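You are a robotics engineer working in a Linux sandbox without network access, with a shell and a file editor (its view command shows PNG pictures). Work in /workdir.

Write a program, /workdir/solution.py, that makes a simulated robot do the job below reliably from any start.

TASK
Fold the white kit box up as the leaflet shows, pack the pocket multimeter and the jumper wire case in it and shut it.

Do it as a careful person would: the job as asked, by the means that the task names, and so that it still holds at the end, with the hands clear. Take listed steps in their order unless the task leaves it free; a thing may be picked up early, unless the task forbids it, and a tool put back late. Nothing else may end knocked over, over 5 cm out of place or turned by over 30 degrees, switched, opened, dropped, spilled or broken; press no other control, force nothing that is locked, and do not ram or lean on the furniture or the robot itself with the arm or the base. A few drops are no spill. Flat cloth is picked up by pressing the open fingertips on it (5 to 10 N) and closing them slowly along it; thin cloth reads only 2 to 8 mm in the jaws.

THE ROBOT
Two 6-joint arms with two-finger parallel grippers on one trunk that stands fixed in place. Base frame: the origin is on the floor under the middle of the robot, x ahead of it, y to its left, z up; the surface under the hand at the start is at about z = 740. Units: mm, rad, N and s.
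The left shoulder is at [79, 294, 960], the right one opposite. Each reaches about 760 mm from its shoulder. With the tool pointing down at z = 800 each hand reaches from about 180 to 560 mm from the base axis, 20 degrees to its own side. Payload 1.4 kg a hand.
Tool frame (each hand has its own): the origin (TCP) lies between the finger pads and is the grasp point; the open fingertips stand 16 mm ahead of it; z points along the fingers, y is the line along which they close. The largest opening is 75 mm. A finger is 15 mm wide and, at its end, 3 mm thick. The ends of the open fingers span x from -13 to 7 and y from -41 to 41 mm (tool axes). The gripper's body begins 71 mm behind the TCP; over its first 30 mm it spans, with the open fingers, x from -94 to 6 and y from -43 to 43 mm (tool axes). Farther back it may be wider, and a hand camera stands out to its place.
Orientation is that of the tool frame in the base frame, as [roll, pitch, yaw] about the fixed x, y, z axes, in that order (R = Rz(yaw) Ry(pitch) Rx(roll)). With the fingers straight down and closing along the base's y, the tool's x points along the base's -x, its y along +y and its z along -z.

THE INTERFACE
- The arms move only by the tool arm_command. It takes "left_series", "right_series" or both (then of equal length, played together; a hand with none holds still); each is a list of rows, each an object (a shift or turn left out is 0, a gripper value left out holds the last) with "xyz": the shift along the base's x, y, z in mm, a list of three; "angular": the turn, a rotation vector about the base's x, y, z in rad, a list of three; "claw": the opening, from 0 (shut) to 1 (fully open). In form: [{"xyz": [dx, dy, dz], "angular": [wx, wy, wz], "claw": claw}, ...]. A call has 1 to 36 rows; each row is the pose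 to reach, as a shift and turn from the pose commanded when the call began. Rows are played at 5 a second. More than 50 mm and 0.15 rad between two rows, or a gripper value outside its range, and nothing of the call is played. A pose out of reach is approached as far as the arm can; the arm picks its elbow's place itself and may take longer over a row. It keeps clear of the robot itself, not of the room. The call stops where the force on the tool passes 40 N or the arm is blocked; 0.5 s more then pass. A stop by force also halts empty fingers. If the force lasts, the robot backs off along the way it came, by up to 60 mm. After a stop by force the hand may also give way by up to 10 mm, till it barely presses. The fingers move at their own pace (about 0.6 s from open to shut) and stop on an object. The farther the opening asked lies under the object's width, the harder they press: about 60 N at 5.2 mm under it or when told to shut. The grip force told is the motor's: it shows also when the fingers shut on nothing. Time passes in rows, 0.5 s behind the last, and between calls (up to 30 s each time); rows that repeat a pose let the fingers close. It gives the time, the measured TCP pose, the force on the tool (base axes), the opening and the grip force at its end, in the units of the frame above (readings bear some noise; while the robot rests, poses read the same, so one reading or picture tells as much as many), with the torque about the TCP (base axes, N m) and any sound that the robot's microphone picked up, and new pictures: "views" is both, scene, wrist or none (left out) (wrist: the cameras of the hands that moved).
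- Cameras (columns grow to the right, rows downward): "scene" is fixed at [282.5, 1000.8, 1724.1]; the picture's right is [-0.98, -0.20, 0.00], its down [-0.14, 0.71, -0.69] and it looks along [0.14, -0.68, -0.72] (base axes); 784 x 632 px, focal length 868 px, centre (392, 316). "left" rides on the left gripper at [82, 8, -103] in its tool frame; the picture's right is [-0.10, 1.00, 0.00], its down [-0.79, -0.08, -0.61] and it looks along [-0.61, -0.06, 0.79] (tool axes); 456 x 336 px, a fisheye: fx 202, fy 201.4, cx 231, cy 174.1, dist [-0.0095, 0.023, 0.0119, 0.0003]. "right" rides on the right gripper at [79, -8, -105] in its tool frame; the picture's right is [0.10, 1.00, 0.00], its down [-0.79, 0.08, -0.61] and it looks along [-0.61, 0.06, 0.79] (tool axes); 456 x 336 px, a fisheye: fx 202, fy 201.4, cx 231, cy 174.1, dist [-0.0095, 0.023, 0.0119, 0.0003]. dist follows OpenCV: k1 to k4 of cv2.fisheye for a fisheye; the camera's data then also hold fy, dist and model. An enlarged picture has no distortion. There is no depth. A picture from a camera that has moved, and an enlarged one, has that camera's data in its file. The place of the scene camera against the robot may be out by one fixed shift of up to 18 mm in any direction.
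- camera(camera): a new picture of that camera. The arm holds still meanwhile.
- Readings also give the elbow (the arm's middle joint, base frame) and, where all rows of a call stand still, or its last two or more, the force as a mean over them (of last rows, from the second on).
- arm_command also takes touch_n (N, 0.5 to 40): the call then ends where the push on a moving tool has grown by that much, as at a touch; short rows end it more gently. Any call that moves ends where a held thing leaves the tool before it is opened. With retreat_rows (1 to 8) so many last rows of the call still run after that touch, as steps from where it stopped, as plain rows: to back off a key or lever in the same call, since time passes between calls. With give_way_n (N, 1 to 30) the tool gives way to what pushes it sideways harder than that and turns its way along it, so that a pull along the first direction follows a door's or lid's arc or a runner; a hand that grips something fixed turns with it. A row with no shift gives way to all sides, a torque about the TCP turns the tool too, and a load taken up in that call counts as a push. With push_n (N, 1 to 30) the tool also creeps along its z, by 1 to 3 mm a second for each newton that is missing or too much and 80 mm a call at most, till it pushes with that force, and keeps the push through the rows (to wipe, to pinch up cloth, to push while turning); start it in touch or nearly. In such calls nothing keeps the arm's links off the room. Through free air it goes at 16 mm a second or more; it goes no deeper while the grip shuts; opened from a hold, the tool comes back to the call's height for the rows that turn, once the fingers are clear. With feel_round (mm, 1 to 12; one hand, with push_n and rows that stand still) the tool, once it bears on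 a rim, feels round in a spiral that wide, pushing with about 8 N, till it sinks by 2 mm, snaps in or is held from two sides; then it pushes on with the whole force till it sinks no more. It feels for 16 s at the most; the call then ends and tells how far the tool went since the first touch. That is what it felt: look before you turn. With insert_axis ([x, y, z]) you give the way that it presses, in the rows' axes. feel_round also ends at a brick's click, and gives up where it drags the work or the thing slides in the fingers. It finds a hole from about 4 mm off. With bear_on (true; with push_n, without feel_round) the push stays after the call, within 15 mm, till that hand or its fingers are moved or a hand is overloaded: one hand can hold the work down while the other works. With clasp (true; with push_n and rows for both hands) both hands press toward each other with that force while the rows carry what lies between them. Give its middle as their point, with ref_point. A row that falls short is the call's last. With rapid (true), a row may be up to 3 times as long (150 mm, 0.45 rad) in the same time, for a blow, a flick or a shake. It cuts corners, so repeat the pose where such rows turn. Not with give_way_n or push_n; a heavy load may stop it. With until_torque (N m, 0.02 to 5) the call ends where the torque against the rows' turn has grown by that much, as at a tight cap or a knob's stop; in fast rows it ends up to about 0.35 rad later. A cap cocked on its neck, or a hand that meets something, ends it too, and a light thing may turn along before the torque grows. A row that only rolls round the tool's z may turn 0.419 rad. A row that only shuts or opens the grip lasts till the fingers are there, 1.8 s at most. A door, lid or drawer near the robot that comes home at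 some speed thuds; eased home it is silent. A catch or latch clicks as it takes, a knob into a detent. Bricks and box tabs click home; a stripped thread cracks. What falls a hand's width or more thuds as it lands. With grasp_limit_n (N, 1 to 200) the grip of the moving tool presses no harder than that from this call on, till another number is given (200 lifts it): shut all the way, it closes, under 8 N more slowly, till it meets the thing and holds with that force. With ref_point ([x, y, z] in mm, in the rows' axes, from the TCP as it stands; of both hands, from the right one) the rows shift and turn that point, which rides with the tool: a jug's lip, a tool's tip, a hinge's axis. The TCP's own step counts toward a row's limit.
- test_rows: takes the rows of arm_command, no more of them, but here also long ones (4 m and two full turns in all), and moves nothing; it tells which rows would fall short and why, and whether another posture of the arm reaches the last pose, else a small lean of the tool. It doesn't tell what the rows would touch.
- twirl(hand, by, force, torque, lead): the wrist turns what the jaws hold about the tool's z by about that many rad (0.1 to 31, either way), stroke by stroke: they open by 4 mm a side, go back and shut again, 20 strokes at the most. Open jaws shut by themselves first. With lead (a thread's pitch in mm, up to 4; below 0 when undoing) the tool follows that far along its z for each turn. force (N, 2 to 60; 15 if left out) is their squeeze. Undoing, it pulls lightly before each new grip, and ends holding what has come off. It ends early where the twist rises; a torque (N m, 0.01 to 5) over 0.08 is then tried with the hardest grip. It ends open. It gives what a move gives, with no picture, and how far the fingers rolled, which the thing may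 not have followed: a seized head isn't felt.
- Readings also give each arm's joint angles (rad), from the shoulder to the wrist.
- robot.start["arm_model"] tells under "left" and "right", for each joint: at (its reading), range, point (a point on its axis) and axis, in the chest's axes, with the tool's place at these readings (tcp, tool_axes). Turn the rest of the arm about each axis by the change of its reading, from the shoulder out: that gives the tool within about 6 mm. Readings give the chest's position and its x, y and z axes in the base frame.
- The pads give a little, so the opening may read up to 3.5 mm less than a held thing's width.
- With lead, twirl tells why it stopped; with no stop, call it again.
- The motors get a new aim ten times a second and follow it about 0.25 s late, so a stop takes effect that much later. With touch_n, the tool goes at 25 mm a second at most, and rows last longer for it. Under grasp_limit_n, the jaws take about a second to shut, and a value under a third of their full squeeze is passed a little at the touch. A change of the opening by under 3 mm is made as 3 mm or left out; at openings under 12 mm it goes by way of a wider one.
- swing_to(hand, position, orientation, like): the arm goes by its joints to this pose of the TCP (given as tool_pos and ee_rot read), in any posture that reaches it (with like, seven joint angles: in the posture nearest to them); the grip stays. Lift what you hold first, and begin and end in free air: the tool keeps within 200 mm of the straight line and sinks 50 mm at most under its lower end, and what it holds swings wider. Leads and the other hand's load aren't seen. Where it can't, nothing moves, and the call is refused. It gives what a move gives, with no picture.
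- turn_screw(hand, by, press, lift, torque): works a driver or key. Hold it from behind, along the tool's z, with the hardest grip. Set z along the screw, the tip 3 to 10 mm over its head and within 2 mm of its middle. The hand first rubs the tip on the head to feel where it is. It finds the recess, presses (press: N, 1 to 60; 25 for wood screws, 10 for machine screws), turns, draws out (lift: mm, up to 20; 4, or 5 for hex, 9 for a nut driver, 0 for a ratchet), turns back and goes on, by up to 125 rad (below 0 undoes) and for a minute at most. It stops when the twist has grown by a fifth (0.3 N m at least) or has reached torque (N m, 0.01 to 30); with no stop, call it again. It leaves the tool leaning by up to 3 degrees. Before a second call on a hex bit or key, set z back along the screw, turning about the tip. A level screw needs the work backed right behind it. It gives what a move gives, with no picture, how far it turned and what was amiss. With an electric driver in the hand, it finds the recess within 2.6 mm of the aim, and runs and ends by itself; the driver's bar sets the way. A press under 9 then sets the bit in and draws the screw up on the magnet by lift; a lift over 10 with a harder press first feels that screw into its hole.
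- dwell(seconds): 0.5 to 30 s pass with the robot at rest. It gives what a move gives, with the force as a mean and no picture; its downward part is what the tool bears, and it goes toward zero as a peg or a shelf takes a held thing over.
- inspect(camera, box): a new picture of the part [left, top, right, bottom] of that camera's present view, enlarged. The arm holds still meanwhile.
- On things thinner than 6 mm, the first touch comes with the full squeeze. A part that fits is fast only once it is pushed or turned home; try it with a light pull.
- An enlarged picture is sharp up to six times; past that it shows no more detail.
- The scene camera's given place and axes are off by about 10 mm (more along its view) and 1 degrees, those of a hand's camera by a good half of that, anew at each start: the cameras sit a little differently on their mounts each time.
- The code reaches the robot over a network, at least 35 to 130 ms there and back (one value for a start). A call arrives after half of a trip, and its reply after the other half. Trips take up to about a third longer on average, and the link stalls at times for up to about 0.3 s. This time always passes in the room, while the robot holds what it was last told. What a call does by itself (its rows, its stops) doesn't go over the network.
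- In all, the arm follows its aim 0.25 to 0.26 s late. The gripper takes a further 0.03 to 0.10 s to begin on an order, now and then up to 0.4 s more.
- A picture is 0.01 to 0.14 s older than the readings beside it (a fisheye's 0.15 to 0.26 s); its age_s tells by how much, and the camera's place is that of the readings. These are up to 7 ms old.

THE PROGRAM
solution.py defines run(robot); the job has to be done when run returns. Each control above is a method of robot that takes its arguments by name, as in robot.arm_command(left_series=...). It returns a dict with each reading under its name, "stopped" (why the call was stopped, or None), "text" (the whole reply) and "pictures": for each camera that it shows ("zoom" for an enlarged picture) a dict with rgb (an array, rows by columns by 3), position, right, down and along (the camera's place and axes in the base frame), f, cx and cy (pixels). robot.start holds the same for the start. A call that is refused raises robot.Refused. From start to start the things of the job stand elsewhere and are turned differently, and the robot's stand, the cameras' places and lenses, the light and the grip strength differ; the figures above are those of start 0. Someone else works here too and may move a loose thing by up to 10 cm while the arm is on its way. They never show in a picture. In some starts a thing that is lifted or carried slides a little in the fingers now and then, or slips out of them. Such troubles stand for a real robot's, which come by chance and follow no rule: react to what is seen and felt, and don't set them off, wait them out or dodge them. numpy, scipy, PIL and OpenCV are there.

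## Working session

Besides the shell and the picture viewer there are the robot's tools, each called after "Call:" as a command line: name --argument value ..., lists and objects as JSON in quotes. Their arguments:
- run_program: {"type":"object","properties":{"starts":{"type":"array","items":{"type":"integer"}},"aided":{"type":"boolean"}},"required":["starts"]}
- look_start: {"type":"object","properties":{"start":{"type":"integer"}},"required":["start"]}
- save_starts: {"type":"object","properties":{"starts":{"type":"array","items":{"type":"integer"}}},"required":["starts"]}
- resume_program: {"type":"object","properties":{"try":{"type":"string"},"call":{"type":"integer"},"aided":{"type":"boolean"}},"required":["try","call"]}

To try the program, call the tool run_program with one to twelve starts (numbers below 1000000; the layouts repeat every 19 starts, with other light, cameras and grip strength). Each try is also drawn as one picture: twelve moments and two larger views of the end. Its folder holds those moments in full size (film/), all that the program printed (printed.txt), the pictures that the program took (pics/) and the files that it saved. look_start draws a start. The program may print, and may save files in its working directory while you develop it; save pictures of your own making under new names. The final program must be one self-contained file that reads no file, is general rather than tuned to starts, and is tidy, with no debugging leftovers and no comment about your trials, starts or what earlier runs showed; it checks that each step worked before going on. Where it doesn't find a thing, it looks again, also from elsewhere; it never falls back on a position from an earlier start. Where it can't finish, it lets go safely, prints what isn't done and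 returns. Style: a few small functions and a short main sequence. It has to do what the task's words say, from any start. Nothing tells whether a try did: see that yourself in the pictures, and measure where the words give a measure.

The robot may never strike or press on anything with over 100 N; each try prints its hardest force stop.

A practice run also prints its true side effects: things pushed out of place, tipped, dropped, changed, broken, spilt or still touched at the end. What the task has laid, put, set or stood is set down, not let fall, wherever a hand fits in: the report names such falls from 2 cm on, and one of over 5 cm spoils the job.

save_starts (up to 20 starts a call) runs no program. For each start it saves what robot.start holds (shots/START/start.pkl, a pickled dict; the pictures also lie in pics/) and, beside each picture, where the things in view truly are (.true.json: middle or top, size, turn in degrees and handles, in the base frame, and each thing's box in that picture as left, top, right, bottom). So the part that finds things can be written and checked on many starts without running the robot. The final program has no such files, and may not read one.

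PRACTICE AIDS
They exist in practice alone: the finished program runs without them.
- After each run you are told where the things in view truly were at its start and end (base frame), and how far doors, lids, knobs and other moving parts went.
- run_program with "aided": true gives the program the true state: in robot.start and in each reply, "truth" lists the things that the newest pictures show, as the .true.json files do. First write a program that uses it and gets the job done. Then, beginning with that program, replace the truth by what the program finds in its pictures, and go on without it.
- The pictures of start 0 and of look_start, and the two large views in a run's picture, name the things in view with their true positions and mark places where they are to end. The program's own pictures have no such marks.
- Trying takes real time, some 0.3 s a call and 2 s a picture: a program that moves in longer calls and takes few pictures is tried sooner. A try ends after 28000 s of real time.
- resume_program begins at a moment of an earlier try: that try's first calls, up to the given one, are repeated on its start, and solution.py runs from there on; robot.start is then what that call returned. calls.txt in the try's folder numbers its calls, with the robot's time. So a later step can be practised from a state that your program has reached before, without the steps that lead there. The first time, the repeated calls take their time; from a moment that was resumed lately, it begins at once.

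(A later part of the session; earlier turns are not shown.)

```bash
cd /workdir; cat src/b_motion.py
```

```text
# ---------------------------------------------------------------- moving

class Step(NamedTuple):
    """Where a hand is truly to be, how wide open, and with what force it is to push there."""
    pose: np.ndarray
    width: float
    force: np.ndarray = np.zeros(3)
    at: np.ndarray = TIP

    def moved(self, offset):
        return self._replace(pose=shift(*offset) @ self.pose)

    def lifted(self, height):
        return Step(shift(0, 0, height) @ self.pose, self.width, at=self.at)

    def back(self, distance):
        return Step(self.pose @ shift(0, 0, -distance), self.width)

    def toward(self, other, share):
        return Step(blend(self.pose, other.pose, share),
                    *(a + (b - a) * share for a, b in zip(self[1:], other[1:])))


def other(hand):
    return HANDS[hand == 'left']


def parked(hand):
    return Step(chain(hand, np.array([-0.6, 0.0, 1.55, 1.3, np.pi / 2, 0]))[0], WIDEST)


def stride(A, B, pace):
    """How many rows it takes from one pose to the next at so many mm a row."""
    angle = np.linalg.norm(rotvec(B[:3, :3] @ A[:3, :3].T))
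    return max(np.linalg.norm(B[:3, 3] - A[:3, 3]), 310 * angle) / pace


def apart(bulk, other_bulk):
    """The room between two arms, the lesser of that in their true and in their commanded postures."""
    pairs = zip(*(b[:, :, FINGERTIP_BALLS:].reshape(2, -1, 4) for b in (bulk, other_bulk)))
    return min((cdist(a[:, :3], b[:, :3]) - a[:, 3:] - b[:, 3]).min() for a, b in pairs) - 8


class Arm:
    def __init__(self, hand, reply):
        self.hand = hand
        self.errors = ARM_ERRORS
        self.mount = None  # the camera's frame in the tool's
        self.trim = np.zeros(6)  # what is added to the command against the joints' friction
        self.read(reply)
        self.command = self.reading
        self.step = Step(self.pose, WIDEST)

    def read(self, reply):
        turned = Rotation.from_euler('xyz', reply[self.hand + '_ee_rot']).as_matrix()
        self.reading = pose(turned, reply[self.hand + '_tool_pos'])
        self.width, self.joints = reply[self.hand + '_gripper_width'], reply[self.hand + '_joint angles']

    @property
    def pose(self):
        return true_pose(self.hand, self.reading, self.errors)

    def give(self, step):
        """How far the soft joints give under the step's force, and how far the tool then lags and turns."""
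        T, axes, points = chain(self.hand, joints_for(self.hand, step.pose))
        give = np.cross(axes, apply(T, step.at) - points) @ step.force / JOINT_STIFFNESS
        return give, np.linalg.norm(give @ np.cross(axes, T[:3, 3] - points)), np.linalg.norm(give @ axes)

    def strain(self, step):
        """The joints' give, cut back to what is allowed, and what share of that the step asks for."""
        if not step.force.any():
            return np.zeros(6), 0
        give, lag, angle = self.give(step)
        share = max(lag / 145, angle / 0.42, np.abs(give).max() / 0.26)
        return give / max(share, 1), share

    def softness(self, step):
        """An arm that lags far under little force is stopped as blocked. What share of that lag the step asks for."""
        return max((self.give(step)[1] - 3.7 * np.linalg.norm(step.force)) / 42, self.strain(step)[1], 1)

    def aim(self, step):
        """The joint angles to command so that the arm truly rests at the step's pose under the step's force."""
        q = joints_for(self.hand, inverse(footing(self.hand, self.errors)) @ step.pose)
        return q - self.errors[:6] + self.strain(step)[0]

    def command_for(self, step):
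        return chain(self.hand, np.clip(self.aim(step) + self.trim, *(JOINT_RANGE + (0.01, -0.01)).T))[0]

    def postures(self, steps):
        """The joint angles at the steps: as they truly will be, and as they are commanded."""
        return np.array([[joints_for(self.hand, step.pose) for step in steps], [self.aim(step) for step in steps]])

    def bulk(self, steps, postures=None, width=None):
        return np.array([[arm_balls(self.hand, q, width or step.width) for q, step in zip(angles, steps)]
                         for angles in (self.postures(steps) if postures is None else postures)])


class Rig:
    """The robot's two arms and what they must keep clear of."""

    def __init__(self, robot):
        self.robot = robot
        self.arms = {hand: Arm(hand, robot.start) for hand in HANDS}
        self.belief = Belief()
        self.things = {}  # blocks, by name
        self.faces = {}  # the patterns on the items' tops
        self.astray = set()  # the items that have to be looked for
        self.table = None  # the corners of its top
        self.worker = 'left'  # the hand that last came to the box
        self.clicks = 0

    @property
    def box(self):
        return self.belief.box

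    def note(self, reply):
        for arm in self.arms.values():
            arm.read(reply)
        self.clicks += ''.join(re.findall('heard.*', reply['text'])).count('click')
        debug_reply(self, reply)
        return reply

    def wait(self, seconds):
        self.note(self.robot.dwell(seconds=seconds))

    def play(self, hand, steps, pace=10, rest=0, squeeze=None):
        """Lead a hand through the steps at so many mm a row. Returns what a stop has left of them."""
        arm, rows = self.arms[hand], []
        last, command = arm.step, arm.command
        for step in steps:
            count = int(max(stride(last.pose, step.pose, pace), stride(command, arm.command_for(step), pace))) + 1
            for i in range(count):
                between = last.toward(step, (i + 1) / count)
                aim = arm.command_for(between)
                parts = int(stride(command, aim, 45)) + 1
                rows += [(blend(command, aim, (k + 1) / parts), between) for k in range(parts)]
                command = aim
            last = step
        rows += rows[-1:] * rest
        options = {'grasp_limit_n': squeeze} if squeeze else {}
        for first in range(0, len(rows), 36):
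            part = rows[first:first + 36]
            series = [{'xyz': (T[:3, 3] - arm.command[:3, 3]).tolist(),
                       'angular': rotvec(T[:3, :3] @ arm.command[:3, :3].T).tolist(),
                       'claw': float(np.clip(step.width / WIDEST, 0, 1))} for T, step in part]
            reply = self.note(self.robot.arm_command(**{hand + '_series': series}, **options))
            arm.command, arm.step = part[-1]
            if reply['stopped'] or 'out of reach' in reply['text']:
                debug_stop(self, hand, reply, part)
                row = re.search(r'row (\d+)', reply['stopped'] or '')
                left = [step for _, step in rows[first + (min(int(row[1]), len(part)) - 1 if row else 0):]]
                arm.trim = np.zeros(6)
                self.anchor(hand, left[0].width)
                if reply['stopped']:
                    self.resume(other(hand))
                return left
        return []

    def anchor(self, hand, width):
        """After a stop the commanded pose is not known. Command the pose that is read."""
        arm = self.arms[hand]
        arm.command, arm.step = arm.reading, Step(arm.pose, width)
        with contextlib.suppress(self.robot.Refused):
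            self.note(self.robot.swing_to(
                hand=hand, position=arm.reading[:3, 3].tolist(), like=list(arm.joints),
                orientation=Rotation.from_matrix(arm.reading[:3, :3]).as_euler('xyz').tolist()))

    def resume(self, hand):
        """A stop slackens both arms. Bring the one that stood still back to its step and its force."""
        step = self.arms[hand].step
        self.anchor(hand, step.width)
        self.move(hand, [step], pace=20)

    def move(self, hand, steps, **options):
        """As play, but it takes the way up again after a stop, with less force."""
        for _ in range(4):
            steps = [step._replace(force=0.85 * step.force) for step in self.play(hand, steps, **options)]
            if not steps:
                return
        raise Failed(f'the {hand} hand is held up')

    def settle(self, hand, within=1.0):
        """Lead the command on till the hand has truly come to its step."""
        arm = self.arms[hand]
        for _ in range(3):
            if stride(arm.pose, arm.step.pose, within) < 1:
                break
            arm.trim = np.clip(arm.trim + joints_for(hand, arm.step.pose) - joints_for(hand, arm.pose), -0.15, 0.15)
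            self.move(hand, [arm.step], pace=20, rest=1)

    def grip(self, hand, width, squeeze=FIRM):
        self.move(hand, [self.arms[hand].step._replace(width=width)], rest=2, squeeze=squeeze)
        return self.arms[hand].width

    def clearance(self, hand, steps, box=None, moving=(), working=True, mate=None, but=(), also=()):
        """The least room, in mm, that the arm has at these steps from its joints' ends and from all around."""
        arm, rest = self.arms[hand], self.arms[other(hand)]
        postures = arm.postures(steps)
        angles = postures.reshape(-1, 6)
        room = {'joints': 150 * np.minimum(angles - JOINT_RANGE[:, 0], JOINT_RANGE[:, 1] - angles).min()}
        room['strain'] = np.interp(max(arm.strain(step)[1] for step in steps), (0.9, 1.1, 1.45, 2), (25, 6, 0, -30))
        if min(room.values()) > -10:
            both = arm.bulk(steps, postures)
            room['arm'] = apart(both, rest.bulk([rest.step]) if mate is None else mate)
            wide = arm.bulk(steps, postures, WIDEST).reshape(-1, 4)
            room['stand'] = min(block.gaps(wide).min() - 20 for block in STAND)
            bulk = both[0, :, FINGERTIP_BALLS if working else 0:].reshape(-1, 4)
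            for block in [TABLE_TOP, *(box or self.box).blocks(moving), *also]:
                room[block.name] = min(2 * block.gaps(bulk).min(), room.get(block.name, np.inf))
            for name, block in self.things.items():
                if name not in but:
                    room[name] = block.gaps(both[0].reshape(-1, 4)).min() - 8
        self.tightest = min(room, key=room.get)
        return room[self.tightest]

    def alone(self, hand, steps, **options):
        """The clearance with the other arm parked."""
        return self.clearance(hand, steps, mate=self.arms[other(hand)].bulk([parked(other(hand))]), **options)

    def let_go(self, hand):
        """If a hand is pressing on something, lift it off."""
        step = self.arms[hand].step
        if step.force.any():
            self.give_way(other(hand), [step.lifted(60)])
            self.move(hand, [step.lifted(0), step.lifted(60)], pace=20)

    def give_way(self, hand, steps):
        """Park a hand if it is idle and in the way of the other one's steps. Returns whether it was."""
        in_way = self.idle(hand) and apart(self.arms[other(hand)].bulk(steps), self.arms[hand].bulk([self.arms[hand].step])) < 12
        if in_way:
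            self.move(hand, self.way_to(hand, parked(hand))[0], pace=42)
        return in_way

    def way_to(self, hand, goal):
        """The lowest way through free air that has room enough, or else the one with the most, and that room."""
        start = self.arms[hand].step
        ends = min(self.clearance(hand, [start, goal], working=False), 16)
        home, best = joints_for(hand, parked(hand).pose), (None, -np.inf)
        for lift, homeward in sorted(itertools.product((0, 50, 100, 150), (0, 0.3, 0.6, 1)), key=lambda w: w[0] + 200 * w[1]):
            a, b = (joints_for(hand, step.moved(lift * Z).pose) for step in (start, goal))
            middle = (a + b) / 2 * (1 - homeward) + home * homeward
            arc = [*np.linspace(a, middle, 6, endpoint=False), *np.linspace(middle, b, 7)]
            way = [Step(chain(hand, q)[0], goal.width) for q in arc]
            way = [start.moved(lift / 2 * Z)] + way + [goal.moved(lift / 2 * Z), goal]
            best = max(best, (way, self.clearance(hand, way, working=False)), key=lambda pair: pair[1])
            if best[1] > ends - 2:
                break
        return thinned([start] + best[0], 40), best[1]

    def travel(self, hand, goal):
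        """Bring a hand to a step through free air."""
        self.let_go(hand)
        arm = self.arms[hand]
        arm.trim, arm.errors = np.zeros(6), self.belief.errors(hand)
        way, room = self.way_to(hand, goal)
        if self.give_way(other(hand), way):
            way, room = self.way_to(hand, goal)
        debug_travel(self, hand, way, room)
        self.move(hand, way, pace=42)

    def idle(self, hand):
        return not self.arms[hand].step.force.any()

    def park(self, hand):
        if stride(self.arms[hand].step.pose, parked(hand).pose, 10) > 1:
            self.travel(hand, parked(hand))


def thinned(steps, pace):
    """The steps after the first, without those that lie less than a row apart."""
    kept = steps[:1]
    for step, following in zip(steps[1:], steps[2:]):
        if stride(kept[-1].pose, following.pose, pace) > 1:
            kept.append(step)
    return kept[1:] + steps[-1:]


def best_of(what, options, room_of):
    """The option that leaves the most room, less what it costs. Options are pairs of cost and choice."""
    best = (-np.inf, -np.inf, None)
    for cost, option in sorted(options, key=lambda pair: pair[0]):
        if 20 - cost <= best[0]:
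            break
        room = room_of(option)
        merit = np.interp(room, (-100, -2, 0, 6, 20), (-2000, -1000, -30, 6, 20)) - cost
        if merit > best[0]:
            best = merit, room, option
    debug_plan(what, best[2], room_of)
    if best[1] < -2:
        raise NoRoom(f'no room to {what}')
    return best[2]
```

```bash
cd /workdir; cat src/d_folding.py | head -330
```

```text
# ---------------------------------------------------------------- folding

class Grasp(NamedTuple):
    """A way to come at a panel: with which hand, where along its crease, slanted how far and which way round."""
    hand: str
    along: float
    skew: float
    flip: int

    def step(self, crease, point, lean, width, finger=0, force=np.zeros(3)):
        """The fingers parallel to a panel folded by lean, with a fingertip (1 inner, -1 outer, 0 both) at the point."""
        out, slant = ray(lean), ray(self.skew)
        z = -out * slant[0] + Z * slant[1]
        x = self.flip * (out * slant[1] + Z * slant[0])
        axes = np.array([x, cross(z, x), z]).T
        corner = np.interp(x @ out, (-0.1, 0.1), (5, -8)) if abs(self.skew) < 45 else TIP[0]
        tip = np.array([corner, finger * width / 2 * (axes[:, 1] @ ray(lean + 90)), TIP[2]])
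        return Step(crease @ pose(axes, point + self.along * Z - axes @ tip), width, force, tip)

    def astride(self, crease, angle, radius, width, force=np.zeros(3)):
        return self.step(crease, radius * ray(angle), angle, width, force=force)


def grasps(hands, alongs, skews, cheap_skew=8):
    middle = np.mean(alongs)
    return [(skew / cheap_skew + abs(along - middle) / 30, Grasp(hand, along, sign * skew, -sign))
            for hand in hands for along in alongs for skew in skews for sign in (1, -1)]


def approach(rig, hand, steps, choice):
    """Go to the first of the steps, look at the box from there, and work the steps out anew."""
    rig.worker = hand
    rig.travel(hand, steps(choice)[0][0])
    look(rig, hand)
    return steps(choice)


def touching(axes, point, toward, width=0, force=0):
    """The step in which the shut fingertips, coming along `toward`, touch a face at the point and push on it."""
    corners = np.array([(x, y, 16) for x in (-8, 5) for y in (-3, 3)])
    reach = corners @ axes.T @ toward
    tip = corners[reach > reach.max() - 1].mean(0)
    return Step(pose(axes, point - axes @ tip), width, force * toward, tip)


HOLDING_PLACES = {'left': [('base', 50), ('back wall', 108), ('lid', 165)],
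                  'right': [*(('base', y) for y in (50, 25, 0, -25, -60)), ('front wall', -108), ('inner wall', -158)]}


def holds(rig, hand, force=18):
    """Ways for a hand to press the box down where it lies flat, leaning out of the other hand's way."""
    away = heading(rig.box.frame) + 90 * SIDE[hand]
    places = [(abs(x) / 30 + abs(y - 50) / 30, apply(rig.box.frames[panel], (x, y, CARD)))
              for panel, y in HOLDING_PLACES[hand] for x in (0, -45, 45)]
    return [(cost + (45 - tilt) / 5 + abs(swing) / 15 + abs(abs(roll) - 90) / 15,
             touching(pointing(away + swing, tilt, roll), place, -Z, force=force))
            for cost, place in places if place[2] < TABLE + CARD + 1.5 and on_top(rig.table, place) > 10
            for swing in (0, -30, 30) for tilt in (45, 35, 25) for roll in (90, -90, 55, -55, 125, -125)]


def room_while_held(rig, hands, moving, sweep):
    """A function that tells the room that a hand has for its steps, with the other one holding the box."""
    stands = {other(hand): [rig.arms[hand].bulk([step]) for _, step in holds(rig, hand)
                            if rig.alone(hand, [step], also=sweep) > 6] for hand in map(other, hands)}

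    def room(hand, steps):
        own, bulk, between = rig.alone(hand, steps, moving=[moving]), rig.arms[hand].bulk(steps), -9
        for stand in stands[hand] if own > -2 else ():
            between = max(between, apart(bulk, stand))
            if between > min(own, 20):
                break
        return own if own < -2 else min(own, between)

    return room


def hold(rig, hand, work, sweep=()):
    """A hand presses the box down where it leaves room for the other hand's steps and for what they sweep along."""
    arm, mate = rig.arms[hand], rig.arms[other(hand)].bulk(work)
    if not rig.idle(hand) and rig.clearance(hand, [arm.step], mate=mate, also=sweep) > 4:
        return
    step = best_of('hold the box', holds(rig, hand), lambda s: min(
        rig.clearance(hand, [s], mate=mate, also=sweep), rig.alone(hand, [s, s.lifted(60)])))
    rig.give_way(other(hand), [step.lifted(30), step])
    rig.travel(hand, step.lifted(60))
    rig.move(hand, [step.lifted(10)], pace=20, squeeze=FIRM)
    rig.move(hand, [step.lifted(-4)], pace=4)
    rig.move(hand, [step], pace=16)


class Edge(NamedTuple):
    """A panel's free edge: how far it lies from the crease, where along it and by which hands it may be taken."""
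    depth: float
    alongs: tuple
    hands: tuple
    moment: float = 130  # what it takes to fold the crease, in N mm
    rock: float = 26  # by how many degrees the hand rocks to lift the edge


EDGES = {'right side': Edge(47, (-40, 0, 40), HANDS), 'left side': Edge(47, (-40, 0, 40), HANDS),
         'wall top': Edge(50.5, (-15, 0, 15), ('right',), rock=34), 'lid flap': Edge(38.3, (-30, 0, 30), ('left',)),
         'right lid wing': Edge(38.2, (50, 65, 80), ('left',), 85), 'left lid wing': Edge(38.2, (-50, -65, -80), ('left',), 85)}
LOW_EDGE = 15  # an edge that lies lower over the table is nipped up before it is taken


def free_edge(box, name):
    """How far from a panel's crease its free edge lies, and at what angle. The wall's top ends with the inner wall."""
    if name != 'wall top':
        return EDGES[name].depth, box.angles[name]
    x, y, _ = apply(inverse(box.crease(name)) @ box.frames['inner wall'], (0, -179, CARD / 2))
    return np.hypot(x, y), np.degrees(np.arctan2(y, x))


def edge_height(box, name):
    depth, angle = free_edge(box, name)
    return apply(box.crease(name), depth * ray(angle))[2] - TABLE


def nip(rig, name, gap=6, force=24):
    """Raise a flat panel's edge off the table: one finger pins the card inside the crease, the other lifts the edge.

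    The first lift is short, as only the very fingertip has hold. Each further one gets lower under the edge."""
    depth, alongs, hands, _, rock = EDGES[name]
    width = min(depth + gap + 20, WIDEST - 2)
    pin, level = np.array([depth + gap - width, CARD / 2, 0]), 90 - np.degrees(CARD / width)

    def pressing(grasp, lean, opening, inward=0):
        """While the hand is level, the outer finger bears some of the force."""
        crease = rig.box.crease(name)
        step = grasp.step(crease, pin, level + lean, opening, 1, -force * Z - inward * crease[:3, 0])
        return step._replace(at=step.at * (1, 1 if lean > 0 else 0.4, 1))

    def steps(grasp):
        down = pressing(grasp, -1, width)
        return [down.lifted(50), down.lifted(8), down], [pressing(grasp, rock - 3, depth + 5)]

    def shutting(*leans):
        """The hand also pushes the edge inward, as hard as the arm's softness that way allows."""
        choices = [[pressing(grasp, lean, width - gap, inward) for inward in (7, 5, 3, 1.5, 0)] for lean in leans]
        best = [min(steps, key=arm.softness) for steps in choices]
        return [step._replace(width=0, force=step.force / arm.softness(step)) for step in best]

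    def lift(lean):
        """Returns whether the jaws kept hold of the edge."""
        nonlocal force
        (_, near, down), _ = steps(grasp)
        rig.move(hand, [near], pace=20, rest=1, squeeze=FIRM)
        rig.settle(hand)
        rig.move(hand, [down.lifted(-5)], pace=4)
        stopped = rig.play(hand, [down], pace=14)
        for _ in range(3):
            before = arm.width
            stopped = stopped or rig.play(hand, shutting(-1), pace=14, rest=2, squeeze=16)
            if before - 1.5 < arm.width or arm.width < width - gap - 3:
                break
        peek(rig, ' closed', hand)
        for leans, rest in (((2, 8), 0), ((14,), 0), ((lean,), 8)):
            held = arm.width > depth - 12 and not stopped
            if held:
                stopped = rig.play(hand, shutting(*leans), 4, rest)
        held = held and bool(stopped or arm.width > depth - 12)
        force *= 0.88 if stopped else 1
        peek(rig, 'rocked', hand)
        rig.play(hand, [arm.step._replace(width=min(max(arm.width, depth) + 12, WIDEST))], rest=1)
        rig.move(hand, [arm.step.lifted(4)], pace=20)
        arm.trim *= 0
        return held

    def room(grasp):
        outer_finger = apply(rig.box.crease(name), (depth + gap, 0, grasp.along))
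        return min(rig.alone(grasp.hand, sum(steps(grasp), [])), 3 * on_top(rig.table, outer_finger) - 12)

    grasp = best_of('raise the ' + name, grasps(hands, alongs, (0, 12, 24), 2), room)
    hand, arm, lifts = grasp.hand, rig.arms[grasp.hand], 0
    if len(hands) == 1:
        hold(rig, other(hand), sum(steps(grasp), []))
    else:
        rig.park(other(hand))
    approach(rig, hand, steps, grasp)
    for _ in range(5):
        if lifts < 3:
            lifts += lift(rock if lifts else 0.73 * rock)
    rig.move(hand, [arm.step.lifted(45)], pace=20)
    angle = 24 if lifts > 1 else 10
    rig.belief.expect({name: angle / 4, 'inner wall': angle * 0.75} if name == 'wall top' else {name: angle})


def pinching(grasp, box, name, lean=84):
    """Steps that take a raised edge between the jaws: the outer pad carries it up while they close."""
    crease, (depth, now) = box.crease(name), free_edge(box, name)
    bite = min(depth * ray(now)[1] - 2, 15)
    ready = grasp.step(crease, depth * ray(now) - bite * ray(lean) + 9 * X, lean, 56, -1)
    closing, inward = [], -crease[:3, 0]
    for width in (32, 20, 11, 3):
        angle = max(now, lean - np.degrees(np.arctan2(width - 3, bite)))
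        step = grasp.step(crease, depth * ray(angle) - bite * ray(lean) - ray(lean + 90), lean, width, -1)
        closing.append(step._replace(width=0, force=2 * inward - 2 * Z if width > 11 else 2.5 * inward))
    return [ready.back(55), ready.back(8), ready, ready.moved(11 * inward)._replace(force=2 * inward)], closing, depth - bite


def grip_card(rig, hand, most=9):
    if not 1 < rig.grip(hand, 0) < most:
        raise Failed('the card does not lie flat in the jaws')


def release(rig, hand, leaving):
    rig.move(hand, leaving[:1], rest=2)
    rig.move(hand, leaving[1:], pace=20)


def pinch(rig, hand, name, opened, closing):
    if edge_height(rig.box, name) < 11:
        raise Failed(f'the {name} lies too low to be taken')
    rig.belief.expect(rolled(5, 40) if name == 'wall top' else {name: 40}, 12)
    rig.move(hand, opened[:2], pace=20)
    rig.move(hand, opened[2:3], pace=4)
    rig.settle(hand, 1.5)
    rig.move(hand, opened[3:], pace=6)
    rig.move(hand, closing[:1], pace=50, rest=7, squeeze=14)
    rig.move(hand, closing[1:], pace=4)
    rig.arms[hand].trim *= 0
    grip_card(rig, hand, 6.5)
    peek(rig, ' pinched', hand)


def swinging(grasp, crease, start, end, radius, moment=0):
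    return [grasp.astride(crease, angle, radius, 0, moment / radius * crease[:3, :3] @ ray(angle + 90))
            for angle in np.linspace(start, end, 2 + int(abs(end - start) / 10))]


def bend(rig, name, peak, force):
    """Take a raised panel between the jaws and crease it far enough over that it springs back to about upright."""
    depth, alongs, hands, moment, _ = EDGES[name]
    if edge_height(rig.box, name) < LOW_EDGE:
        nip(rig, name)
    radius, sweep = depth - 12, rig.box.sweep(name, (60, 90, 120, 150))
    room = room_while_held(rig, hands, name, sweep)

    def steps(grasp):
        crease = rig.box.crease(name)

        def pressing(angle, lean, width, push):
            total = moment / radius * ray(angle + 90) * (angle > 120) - push * Y - 2.4 * X * (125 < angle < 160)
            return grasp.step(crease, radius * ray(angle) + CARD / 2 * ray(angle - 90), lean, width, -1, crease[:3, :3] @ total)

        opened, closing, bitten = pinching(grasp, rig.box, name)
        down = [pressing(125, 123, 15, 0), pressing(141, 112, 15, force / 4), pressing((141 + peak) / 2, 101, 22, force * 0.6),
                pressing(peak, 92, 22, force)]
        back = [pressing(140, 92, 26, 0), pressing(115, 92, 30, 0), pressing(0.53 * peak, 92, 34, 0)]
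        return opened, closing, swinging(grasp, crease, 85, 124, bitten, moment), down, back + [back[-1].back(50)]

    grasp = best_of('bend the ' + name, grasps(hands, alongs, (0, 15, 25, 35)),
                    lambda g: room(g.hand, sum(steps(g), [])[::2]))
    hand = grasp.hand
    hold(rig, other(hand), sum(steps(grasp), [])[::2], sweep)
    opened, closing, over, down, back = approach(rig, hand, steps, grasp)
    pinch(rig, hand, name, opened, closing)
    rig.move(hand, over, pace=20)
    rig.move(hand, down[:1], pace=50, rest=1)
    peek(rig, 'in', hand)
    rig.move(hand, down[1:], pace=10)
    rig.wait(7)
    peek(rig, 'peak', hand)
    rig.arms[hand].trim *= 0
    rig.move(hand, back, pace=14)
    rig.belief.expect({name: 0.59 * peak, **{ear: -15 for ear, panel in PANELS.items() if panel.parent == name}})


def bend_flap(rig, name, peak=129):
    """Crease the flap so that it rests short of square, to spring against the front wall and hold the lid shut."""
    _, alongs, (hand,), *_ = EDGES[name]
    if edge_height(rig.box, name) < LOW_EDGE:
        nip(rig, name)

    def steps(grasp):
        crease = rig.box.crease(name)
        opened, closing, radius = pinching(grasp, rig.box, name)
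        back = swinging(grasp, crease, peak, 0.62 * peak, radius)
        loose = back[-1]._replace(width=30)
        return opened, closing, swinging(grasp, crease, 85, peak, radius), back, [loose, loose.back(50)]

    grasp = best_of('bend the flap', grasps([hand], alongs, (0, 15, 25)),
                    lambda g: rig.alone(hand, sum(steps(g), [])[::2], moving=[name]))
    hold(rig, other(hand), sum(steps(grasp)[:3], []), rig.box.sweep(name, (90, peak)))
    opened, closing, over, back, leaving = approach(rig, hand, steps, grasp)
    pinch(rig, hand, name, opened, closing)
    rig.move(hand, over, pace=20)
    rig.settle(hand, 3)
    rig.wait(7)
    peek(rig, 'peak', hand)
    rig.arms[hand].trim *= 0
    rig.move(hand, back, pace=20)
    release(rig, hand, leaving)
    rig.belief.expect({name: 0.59 * peak})


def fold_ear(rig, name, radius=39):
    """Take an ear between the jaws from above, and roll it round its upright crease.

    It is lifted a little meanwhile, so that its tip passes over the slot in the base."""
    hand, side = 'right' if 'front' in name else 'left', PANELS[name].parent
    up, sweep = np.sign(rig.box.crease(name)[2, 2]), rig.box.sweep(name, (90, 120, 150))
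    room = room_while_held(rig, [hand], side, sweep)

    def steps(choice):
        grasp, ahead, peak = choice
        crease, now = rig.box.crease(name), rig.box.angles[name]
        opened = grasp.step(crease, radius * ray(now), now + ahead, 44)
        lean = ray(max(rig.box.angles[side] - 82, 0))[1]
        over, back = ([step.moved(lean * max((step.pose[:3, 3] - crease[:3, 3]) @ crease[:3, 1], 0) * Z)
                       for step in swinging(grasp, crease, *ends, radius)] for ends in ((now + ahead, peak), (peak, 0.58 * peak)))
        loose = back[-1]._replace(width=24)
        return [opened.back(35), opened], over, back, [loose, loose.back(35)]

    options = [(abs(slant) / 5 + ahead / 4 + (peak < 150) * 20 + (150 - peak) / 4,
                (Grasp(hand, 27 * up, -up * (90 + slant), flip), ahead, peak))
               for slant in (0, -8, 8, -15, 15, -22) for flip in (1, -1) for ahead in (0, 20, 40, 55) for peak in (150, 135, 120, 90)
               if peak > min(1.7 * rig.box.angles[name] + 10, 149)]
    choice = best_of('fold the ' + name, options, lambda c: room(hand, sum(steps(c), [])[::2]))
    hold(rig, other(hand), sum(steps(choice), [])[::2], sweep)
    coming, over, back, leaving = approach(rig, hand, steps, choice)
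    rig.move(hand, coming, pace=15)
    rig.move(hand, over[:1], pace=5, squeeze=FIRM)
    grip_card(rig, hand)
    rig.move(hand, over[1:], pace=25)
    rig.wait(6)
    peek(rig, 'peak', hand)
    jammed = rig.arms[hand].width > 7
```

```bash
cd /workdir; cat src/d_folding.py | tail -n +331; cat src/f_job.py
```

```text
    rig.move(hand, back, pace=25)
    release(rig, hand, leaving)
    rig.belief.expect({name: 0.585 * (94 if jammed else choice[2])}, 3)


def rolled(wall, top):
    """The front wall at one angle, and another shared by the two creases at that wall's top."""
    return {'front wall': wall, 'wall top': top / 2, 'inner wall': top / 2}


def raise_front(rig, name):
    """Take the inner wall by its edge and draw the front wall up against the ears."""
    if edge_height(rig.box, 'wall top') < LOW_EDGE:
        nip(rig, 'wall top')

    def steps(grasp):
        box = rig.box
        opened, closing, radius = pinching(grasp, box, 'wall top')

        def at(wall, top, force):
            return grasp.astride(box.folded(rolled(wall, top)).crease('inner wall'), top / 2, radius - 3, 0, force)

        up = [at(wall, 82 - wall * 0.8, wall / 25 * box.frame[:3, :3] @ (0, ray(wall)[1], ray(wall)[0]))
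              for wall in np.linspace(0, 88, 8)]
        loose = at(54, 14, 0 * Z)._replace(width=30)
        return opened, closing, up, [at(70, 14, 0 * Z), at(54, 14, 0 * Z)], [loose, loose.back(50)]

    grasp = best_of('raise the ' + name, grasps(['right'], (-15, 0, 15), (0, 15, 25)),
                    lambda g: rig.alone('right', sum(steps(g), [])[::2], moving=[name]))
    hold(rig, 'left', sum(steps(grasp), [])[::2])
    opened, closing, up, back, leaving = approach(rig, 'right', steps, grasp)
    pinch(rig, 'right', 'wall top', opened, closing)
    rig.move('right', up, pace=12)
    rig.wait(6)
    peek(rig, 'peak', 'right')
    rig.move('right', back, pace=12)
    release(rig, 'right', leaving)
    rig.belief.expect(rolled(50, 24))


def roll_over(rig):
    """One finger rolls the inner wall over the ears, the other backs the front wall; then they squeeze both."""
    def steps(grasp):
        box, crease = rig.box, rig.box.crease('front wall')

        def at(inward, height, width, lean=90, push=(0, 0), finger=1):
            return grasp.step(crease, np.array([-inward, height, 0]), lean, width, finger, -crease[:3, :3] @ (*push, 0))

        def behind(wall, off, lean):
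            inner = inverse(crease) @ box.folded({'front wall': wall}).frames['inner wall']
            outward, height, _ = apply(inner, (0, -163.3, CARD / 2 - off))
            return at(-outward, height, 56, lean)

        def under(wall, off, lean, width, push=(0, 0)):
            outward, height, _ = 30 * ray(wall) + (CARD / 2 + off) * ray(wall - 90)
            return at(-outward, height, width, lean, push, -1)

        now = box.angles['front wall']
        if box.angles['wall top'] + box.angles['inner wall'] < 70:
            near = behind(now, 24, 75)
            over = [behind(now, 10, 75), behind(70, 9, 85), behind(90, 6, 90),
                    at(28, 63, 56, push=(1, 4)), at(30, 48, 56, push=(1, 6)), at(29, 36, 48, push=(0, 7))]
        else:  # a wall that is curled already has to be raised by the outer finger
            near = under(min(now, 55), 12, 55, 74)
            over = [under(min(now, 55), 0, 55, 74), under(70, 0, 55, 74, (3, -1)), under(90, 0, 55, 74, (4, 0)),
                    under(90, 0, 55, 44, (4, 0)), under(90, 0, 73, 38, (3, 4)), under(90, 0, 90, 34, (2, 7))]
        down = [at(24, 26, 28, push=(0, 7)), at(16, 12, 19, push=(0, 5)), at(8, 8, 11, push=(0, 2))]
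        down = [step._replace(width=0) for step in down]
        return [near.back(60), near], over, down, [down[-1]._replace(force=-15 * Z)]

    def room(grasp):
        way, shut = sum(steps(grasp), []), rig.box.folded(rolled(90, 180))
        mate = rig.arms['right'].bulk(way[-1:])
        return min(rig.alone('right', way[:-2], moving=['front wall']),
                   max(rig.clearance('left', [step.lifted(4), step], shut, mate=mate) for _, step in props(rig)[::5]))

    grasp = best_of('roll the wall over', grasps(['right'], (-45, 0, 45), (0, 12, 24), 3), room)
    hold(rig, 'left', sum(steps(grasp), []))
    coming, over, squeezing, holding = approach(rig, 'right', steps, grasp)
    rig.belief.expect(rolled(55, 100), 15)
    rig.move('right', coming, pace=20)
    rig.move('right', over, pace=10)
    peek(rig, 'over', 'right')
    rig.move('right', squeezing[:1], pace=10, rest=3, squeeze=10)
    rig.move('right', squeezing[1:], pace=6, rest=6, squeeze=FIRM)
    rig.move('right', holding, pace=14)
    peek(rig, 'squeezed', 'right')
    if not 6 < rig.arms['right'].width < 16:
        raise Failed('the inner wall did not come down')
    rig.belief.expect({'front wall': 90, 'wall top': 60, 'inner wall': 120}, 4)


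def props(rig, opening=14):
    """Ways for the left hand to stand one fingertip on the base, with the other against the inner wall."""
    options = []
    for swing, tilt, roll, x in itertools.product((0, -20, 20), (45, 55, 35), (90, -90), (0, -45, 45)):
        axes = pointing(heading(rig.box.frame) + 90 + swing, tilt, roll)
        corners = np.array([(a, b * (opening / 2 + 3), 16) for a in (-8, 5) for b in (-1, 1)])
        local = corners @ axes.T @ rig.box.frame[:3, :3]
        lowest = corners[np.argsort(local[:, 2])[:2]].mean(0)
        place = apply(rig.box.frame, (x, -73.3 - local[:, 1].min(), CARD - local[:, 2].min()))
        options.append((abs(swing) / 5 + abs(tilt - 45) / 3, Step(pose(axes, place), opening, -20 * Z, lowest)))
    return options


def prop(rig):
    """The left hand takes the inner wall over from the right one, and holds the base down beside it."""
    inward = rig.box.frame[:3, 1]

    def steps(number):
        step = props(rig)[number][1]
        return ([step.lifted(25).moved(50 * inward), step.lifted(6).moved(12 * inward)],
                [step.lifted(4)._replace(force=-3 * inward), step._replace(force=-3 * inward - 3 * Z)],
                [step._replace(force=-3 * inward + step.force)])

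    number = best_of('prop the inner wall', [(cost, k) for k, (cost, _) in enumerate(props(rig))],
                     lambda k: rig.clearance('left', sum(steps(k), [])[::2]))
    coming, against, pressing = approach(rig, 'left', steps, number)
    rig.move('left', coming, pace=15)
    rig.move('left', against, pace=4)
    rig.move('left', pressing, pace=16)
    peek(rig, 'propped', 'left')


def press_home(rig):
    """Press on the front wall's top, and spread the left fingers against the inner wall, till its tabs click."""
    def steps(choice):
        x, azimuth, tilt, roll = choice
        axes = pointing(heading(rig.box.frame) + azimuth, tilt, roll - azimuth)
        step = Step(pose(axes, apply(rig.box.frame, (x, -72.5, 53)) - axes @ TIP), 0, -28 * Z)
        return [step.lifted(30), step.lifted(8)], [step]

    def spread(*widths):
        for width in widths:
            if not rig.clicks:
                rig.move('left', [propping._replace(width=width)], rest=2)
                peek(rig, 'push', 'left')

    def close_up():
        """Each push drives the left fingertip back a little. Slide it up to the inner wall again."""
        if not rig.clicks:
            rig.move('left', [propping.lifted(1)._replace(force=-6 * inward)], pace=16, rest=2)
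            rig.move('left', [propping], pace=16)
            peek(rig, 'seated', 'left')

    propping, inward = rig.arms['left'].step, rig.box.frame[:3, 1]
    loose = rig.arms['right'].step.lifted(0)._replace(width=40)
    rig.move('right', [loose], rest=2, squeeze=FIRM)
    rig.move('right', [loose.lifted(75)], pace=20)
    options = [(tilt / 3 + abs(x) / 30 + abs(abs(roll) - 90) / 10, (x, azimuth, tilt, roll))
               for tilt, azimuth in ((0, 0), (15, -45), (15, -135), (25, 180), (25, 0))
               for roll in (90, -90, 55, -55, 125, -125) for x in (0, -45, 45)]
    choice = best_of('press the wall home', options, lambda c: rig.clearance('right', sum(steps(c), [])[::2]))
    coming, (middle,) = approach(rig, 'right', steps, choice)
    rig.move('right', coming, pace=10)
    for offset, force, width in ((0, 24, 14), (0, 28, 18), (-3, 28, 21), (2, 30, 18), (-5, 30, 14), (4, 28, 21)):
        step = middle.moved(offset * inward)
        spread(width)
        rig.move('right', [step.lifted(8)], pace=10)
        rig.settle('right', 1.5)
        rig.move('right', [step._replace(force=-3 * Z)], pace=4)
        rig.move('right', [step._replace(force=-force * Z)], pace=12)
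        peek(rig, 'press', 'right')
        spread(18, 22, 16, 26, 14)
        close_up()
        spread(21, 14)
        rig.move('right', [step.lifted(0), step.lifted(8)], pace=20)
        if rig.clicks:
            break
    rig.move('right', [step.lifted(60)], pace=20)
    rig.move('left', [propping], rest=2)
    rig.move('left', [propping.lifted(0), propping.back(60)], pace=20)


LOCKED = {'front wall': 89, 'wall top': 80, 'inner wall': 99}


def lock_front(rig, name):
    rig.clicks = 0
    roll_over(rig)
    prop(rig)
    press_home(rig)
    rig.belief.expect(LOCKED if rig.clicks else rolled(60, 105), 5)


def raise_lid(rig, name):
    """Take the lid by a wing and draw the back wall up against the ears."""
    def steps(choice):
        box, (wing, grasp) = rig.box, choice

        def at(wall, lid, force=0):
            raised = box.folded({name: wall, 'lid': lid})
            return grasp.astride(raised.crease(wing), box.angles[wing], 25, 0, force * raised.frames['lid'][:3, 2])

        up = [at(wall, wall / 12, wall / 90) for wall in np.linspace(box.angles[name], 64, 9)]
        opened, loose = up[0]._replace(width=40), at(38, 0)._replace(width=30)
        return [opened.back(50), opened], up, [at(50, 0), at(38, 0)], [loose, loose.back(45)]

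    options = [(abs(skew - 35) / 8, (wing, Grasp('left', side * along, side * skew, flip)))
               for wing, side in (('right lid wing', 1), ('left lid wing', -1))
               for along in (40, 60) for skew in (30, 38, 46) for flip in (1, -1)]
    choice = best_of('raise the lid', options, lambda c: rig.alone('left', sum(steps(c), [])[::2], moving=[name]))
    hold(rig, 'right', steps(choice)[1], rig.box.sweep(name, (45, 75)))
    coming, up, back, leaving = approach(rig, 'left', steps, choice)
    rig.move('left', coming, pace=12)
    grip_card(rig, 'left')
    rig.move('left', up, pace=20)
    rig.wait(6)
    peek(rig, 'peak', 'left')
    rig.move('left', back, pace=20)
    release(rig, 'left', leaving)
    rig.belief.expect({name: 24, 'lid': 0}, 5)


# ---------------------------------------------------------------- the job

BEST_PLACE = np.array([382, 55, -2])  # where both arms reach all round the box
TRIES = 6


def station(rig):
    """The best place for the box that has the table under it and keeps clear of the leaflet, and how much better it is."""
    box = Box(pose(), rig.box.angles)
    rim = edge_points(box, slice(None, None, 8))
    borne = [(x, y, 0) for x in (-85, 85) for y in (-70, 70)] + [
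        apply(box.crease(name), (edge.depth + 18, 0, edge.alongs[1])) for name, edge in EDGES.items() if box.angles[name] < 15]

    def cost(place):
        frame = on_table(*place)
        lacks = -on_top(rig.table, apply(frame, borne)).min(), 22 - gap([rig.things['leaflet']], apply(frame, rim))
        return np.linalg.norm((place - BEST_PLACE) * (1, 0.7, 3)) + 4 * np.maximum(lacks, 0).sum()

    best = min(BEST_PLACE + np.mgrid[-40:61:5, -30:31:15, -14:11:2].reshape(3, -1).T, key=cost)
    return on_table(*best), cost(rig.belief.mean[PLACE_PART]) - cost(best)


def route(rig, goal):
    """The box at places along a way to the goal that keeps clear of the leaflet."""
    start, shares = rig.box.frame, np.linspace(0, 1, 9)
    routes = [(bow / 5 + abs(power - 1), [
        Box(pose(blend(start, goal, s ** power)[:3, :3], blend(start, goal, s)[:3, 3] - bow * np.sin(np.pi * s) * X),
            rig.box.angles) for s in shares]) for bow in (0, 25, 50) for power in (1, 0.5, 2)]
    return max(routes, key=lambda r: min(gap([rig.things['leaflet']], edge_points(box)) - r[0] for box in r[1][1:]))[1]


def carry(rig, walls, way):
    """Take the box by a standing wall and slide it along the way."""
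    def steps(choice):
        wall, grasp = choice
        held = [grasp.astride(box.crease(wall), box.angles[wall], 27, 0) for box in [rig.box] + way[1:]]
        opened, loose = (step._replace(width=30) for step in (held[0], held[-1]))
        return [opened.back(50), opened], held[1:], [loose, loose.back(50)]

    def room(choice):
        coming, _, leaving = steps(choice)
        return min(rig.alone(choice[1].hand, part, box=box, moving=[choice[0]])
                   for part, box in ((coming, way[0]), (leaving, way[-1])))

    options = [(cost, (wall, grasp)) for wall in walls for cost, grasp in grasps(HANDS, (-35, 0, 35), (0, 15, 25, 35))]
    choice = best_of('move the box', options, room)
    hand = choice[1].hand
    rig.park(other(hand))
    coming, held, leaving = approach(rig, hand, steps, choice)
    rig.move(hand, coming, pace=15)
    grip_card(rig, hand)
    rig.move(hand, held, pace=15, rest=1)
    release(rig, hand, leaving)
    rig.belief.reset(PLACE_PART, (*way[-1].frame[:2, 3], heading(way[-1].frame)), (5, 5, 2))
    overview(rig)


def bring_near(rig):
    """Once a wall stands to take it by, slide the box to where it is best worked on. Items in its way go aside."""
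    walls = [name for name in ('right side', 'left side') if rig.box.angles[name] > 70]
    goal, gain = station(rig)
    if walls and gain > 16:
        way = route(rig, goal)
        for name in ITEM_SIZES:
            sole = apply(rig.things[name].frame, ITEM_SOLE) + 2 * Z
            if not packed(rig, name) and min(gap(box.blocks(), sole) - margin for box, margin in zip(way[1:], [8] * 7 + [25])) < 0:
                set_aside(rig, name, way)
                debug_done(rig, 'aside ' + name)
        carry(rig, walls, way)
        debug_done(rig, 'carried')


def packed(rig, name):
    """Whether an item lies in its half of the box, clear of where the lid's flap and wings come down."""
    sole = apply(inverse(rig.box.frame) @ rig.things[name].frame, ITEM_SOLE)
    return (np.abs(sole - SLOTS[name])[:, :2] < (44, 72)).all()


def withdraw(rig):
    """Lower a held item, open the jaws and take both hands off the work."""
    for hand, arm in rig.arms.items():
        if arm.step.width == 0 and arm.width > 40:
            rig.play(hand, [Step(arm.pose, 0).lifted(TABLE + 22 - arm.pose[2, 3])], pace=8, rest=2)
        if arm.pose[2, 3] < TABLE + 90:
            loose = Step(arm.pose, min(max(arm.width + 14, arm.step.width), WIDEST))
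            rig.play(hand, [loose], rest=2)
            rig.play(hand, [loose.back(35), loose.back(35).lifted(40)], pace=15)


def achieve(rig, name, done, action, *arguments):
    """Do a step, and look at what has come of it, until it is done. done is told how often it has been repeated."""
    for attempt in range(TRIES):
        if done(max(attempt - 1, 0)):
            return
        try:
            bring_near(rig)
            action(rig, name, *arguments)
        except (Failed, rig.robot.Refused) as trouble:
            print(f'Trying again, as {trouble}.')
            withdraw(rig)
        picture = overview(rig, ['back wall'] * (name == 'lid') + [name] * (name in PANELS))
        for item in ITEM_SIZES:
            if item in rig.astray or gone(rig, item, picture):
                seek(rig, item)
        debug_done(rig, action.__name__ + ' ' + name)
    if not done(TRIES - 1):
        raise Failed(f'the {name} is not in its place')


def fold(rig, name, least, action, *arguments):
    """Fold a crease to some angle at least. One that will not go that far may stay a little short of it."""
    achieve(rig, name, lambda repeats: rig.box.angles[name] > least - 2 * repeats, action, *arguments)


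def fold_up(rig):
    sides = ['right side', 'left side']
    for name in sides if rig.box.frame[0, 3] < 400 else sides[::-1]:
        fold(rig, name, 83, bend, 153, 17)
    for name in ('right front ear', 'left front ear'):
        fold(rig, name, 83, fold_ear)
    fold(rig, 'front wall', 35, raise_front)
    achieve(rig, 'front wall', lambda _: rig.box.angles['front wall'] > 84, lock_front)  # unlocked, it springs back
    rig.belief.expect(LOCKED, 3)
    for name in ('left back ear', 'right back ear'):
        fold(rig, name, 83, fold_ear)
    for name in ('right lid wing', 'left lid wing'):
        fold(rig, name, 93, bend, 165, 13)
    fold(rig, 'lid flap', 68, bend_flap)
    fold(rig, 'back wall', 15, raise_lid)


def pack_up(rig):
    for name in SLOTS:
        achieve(rig, name, lambda _: packed(rig, name), pack)


def shut_up(rig):
    achieve(rig, 'lid', lambda _: rig.box.angles['back wall'] + rig.box.angles['lid'] > 176, shut_lid)


STAGES = (('finding the things', survey), ('folding the box up', fold_up), ('packing it', pack_up), ('shutting it', shut_up))


def run(robot):
    rig = Rig(robot)
    for number, (_, stage) in enumerate(STAGES):
        try:
            stage(rig)
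        except (Failed, robot.Refused) as trouble:
            print(f'Stopped, as {trouble}. Not done:', ', '.join(name for name, _ in STAGES[number:]))
            with contextlib.suppress(Failed, robot.Refused):
                withdraw(rig)
            break
    else:
        print('The box is folded up, packed and shut.')
    for hand in HANDS:
        with contextlib.suppress(Failed, robot.Refused):
            rig.park(hand)
```

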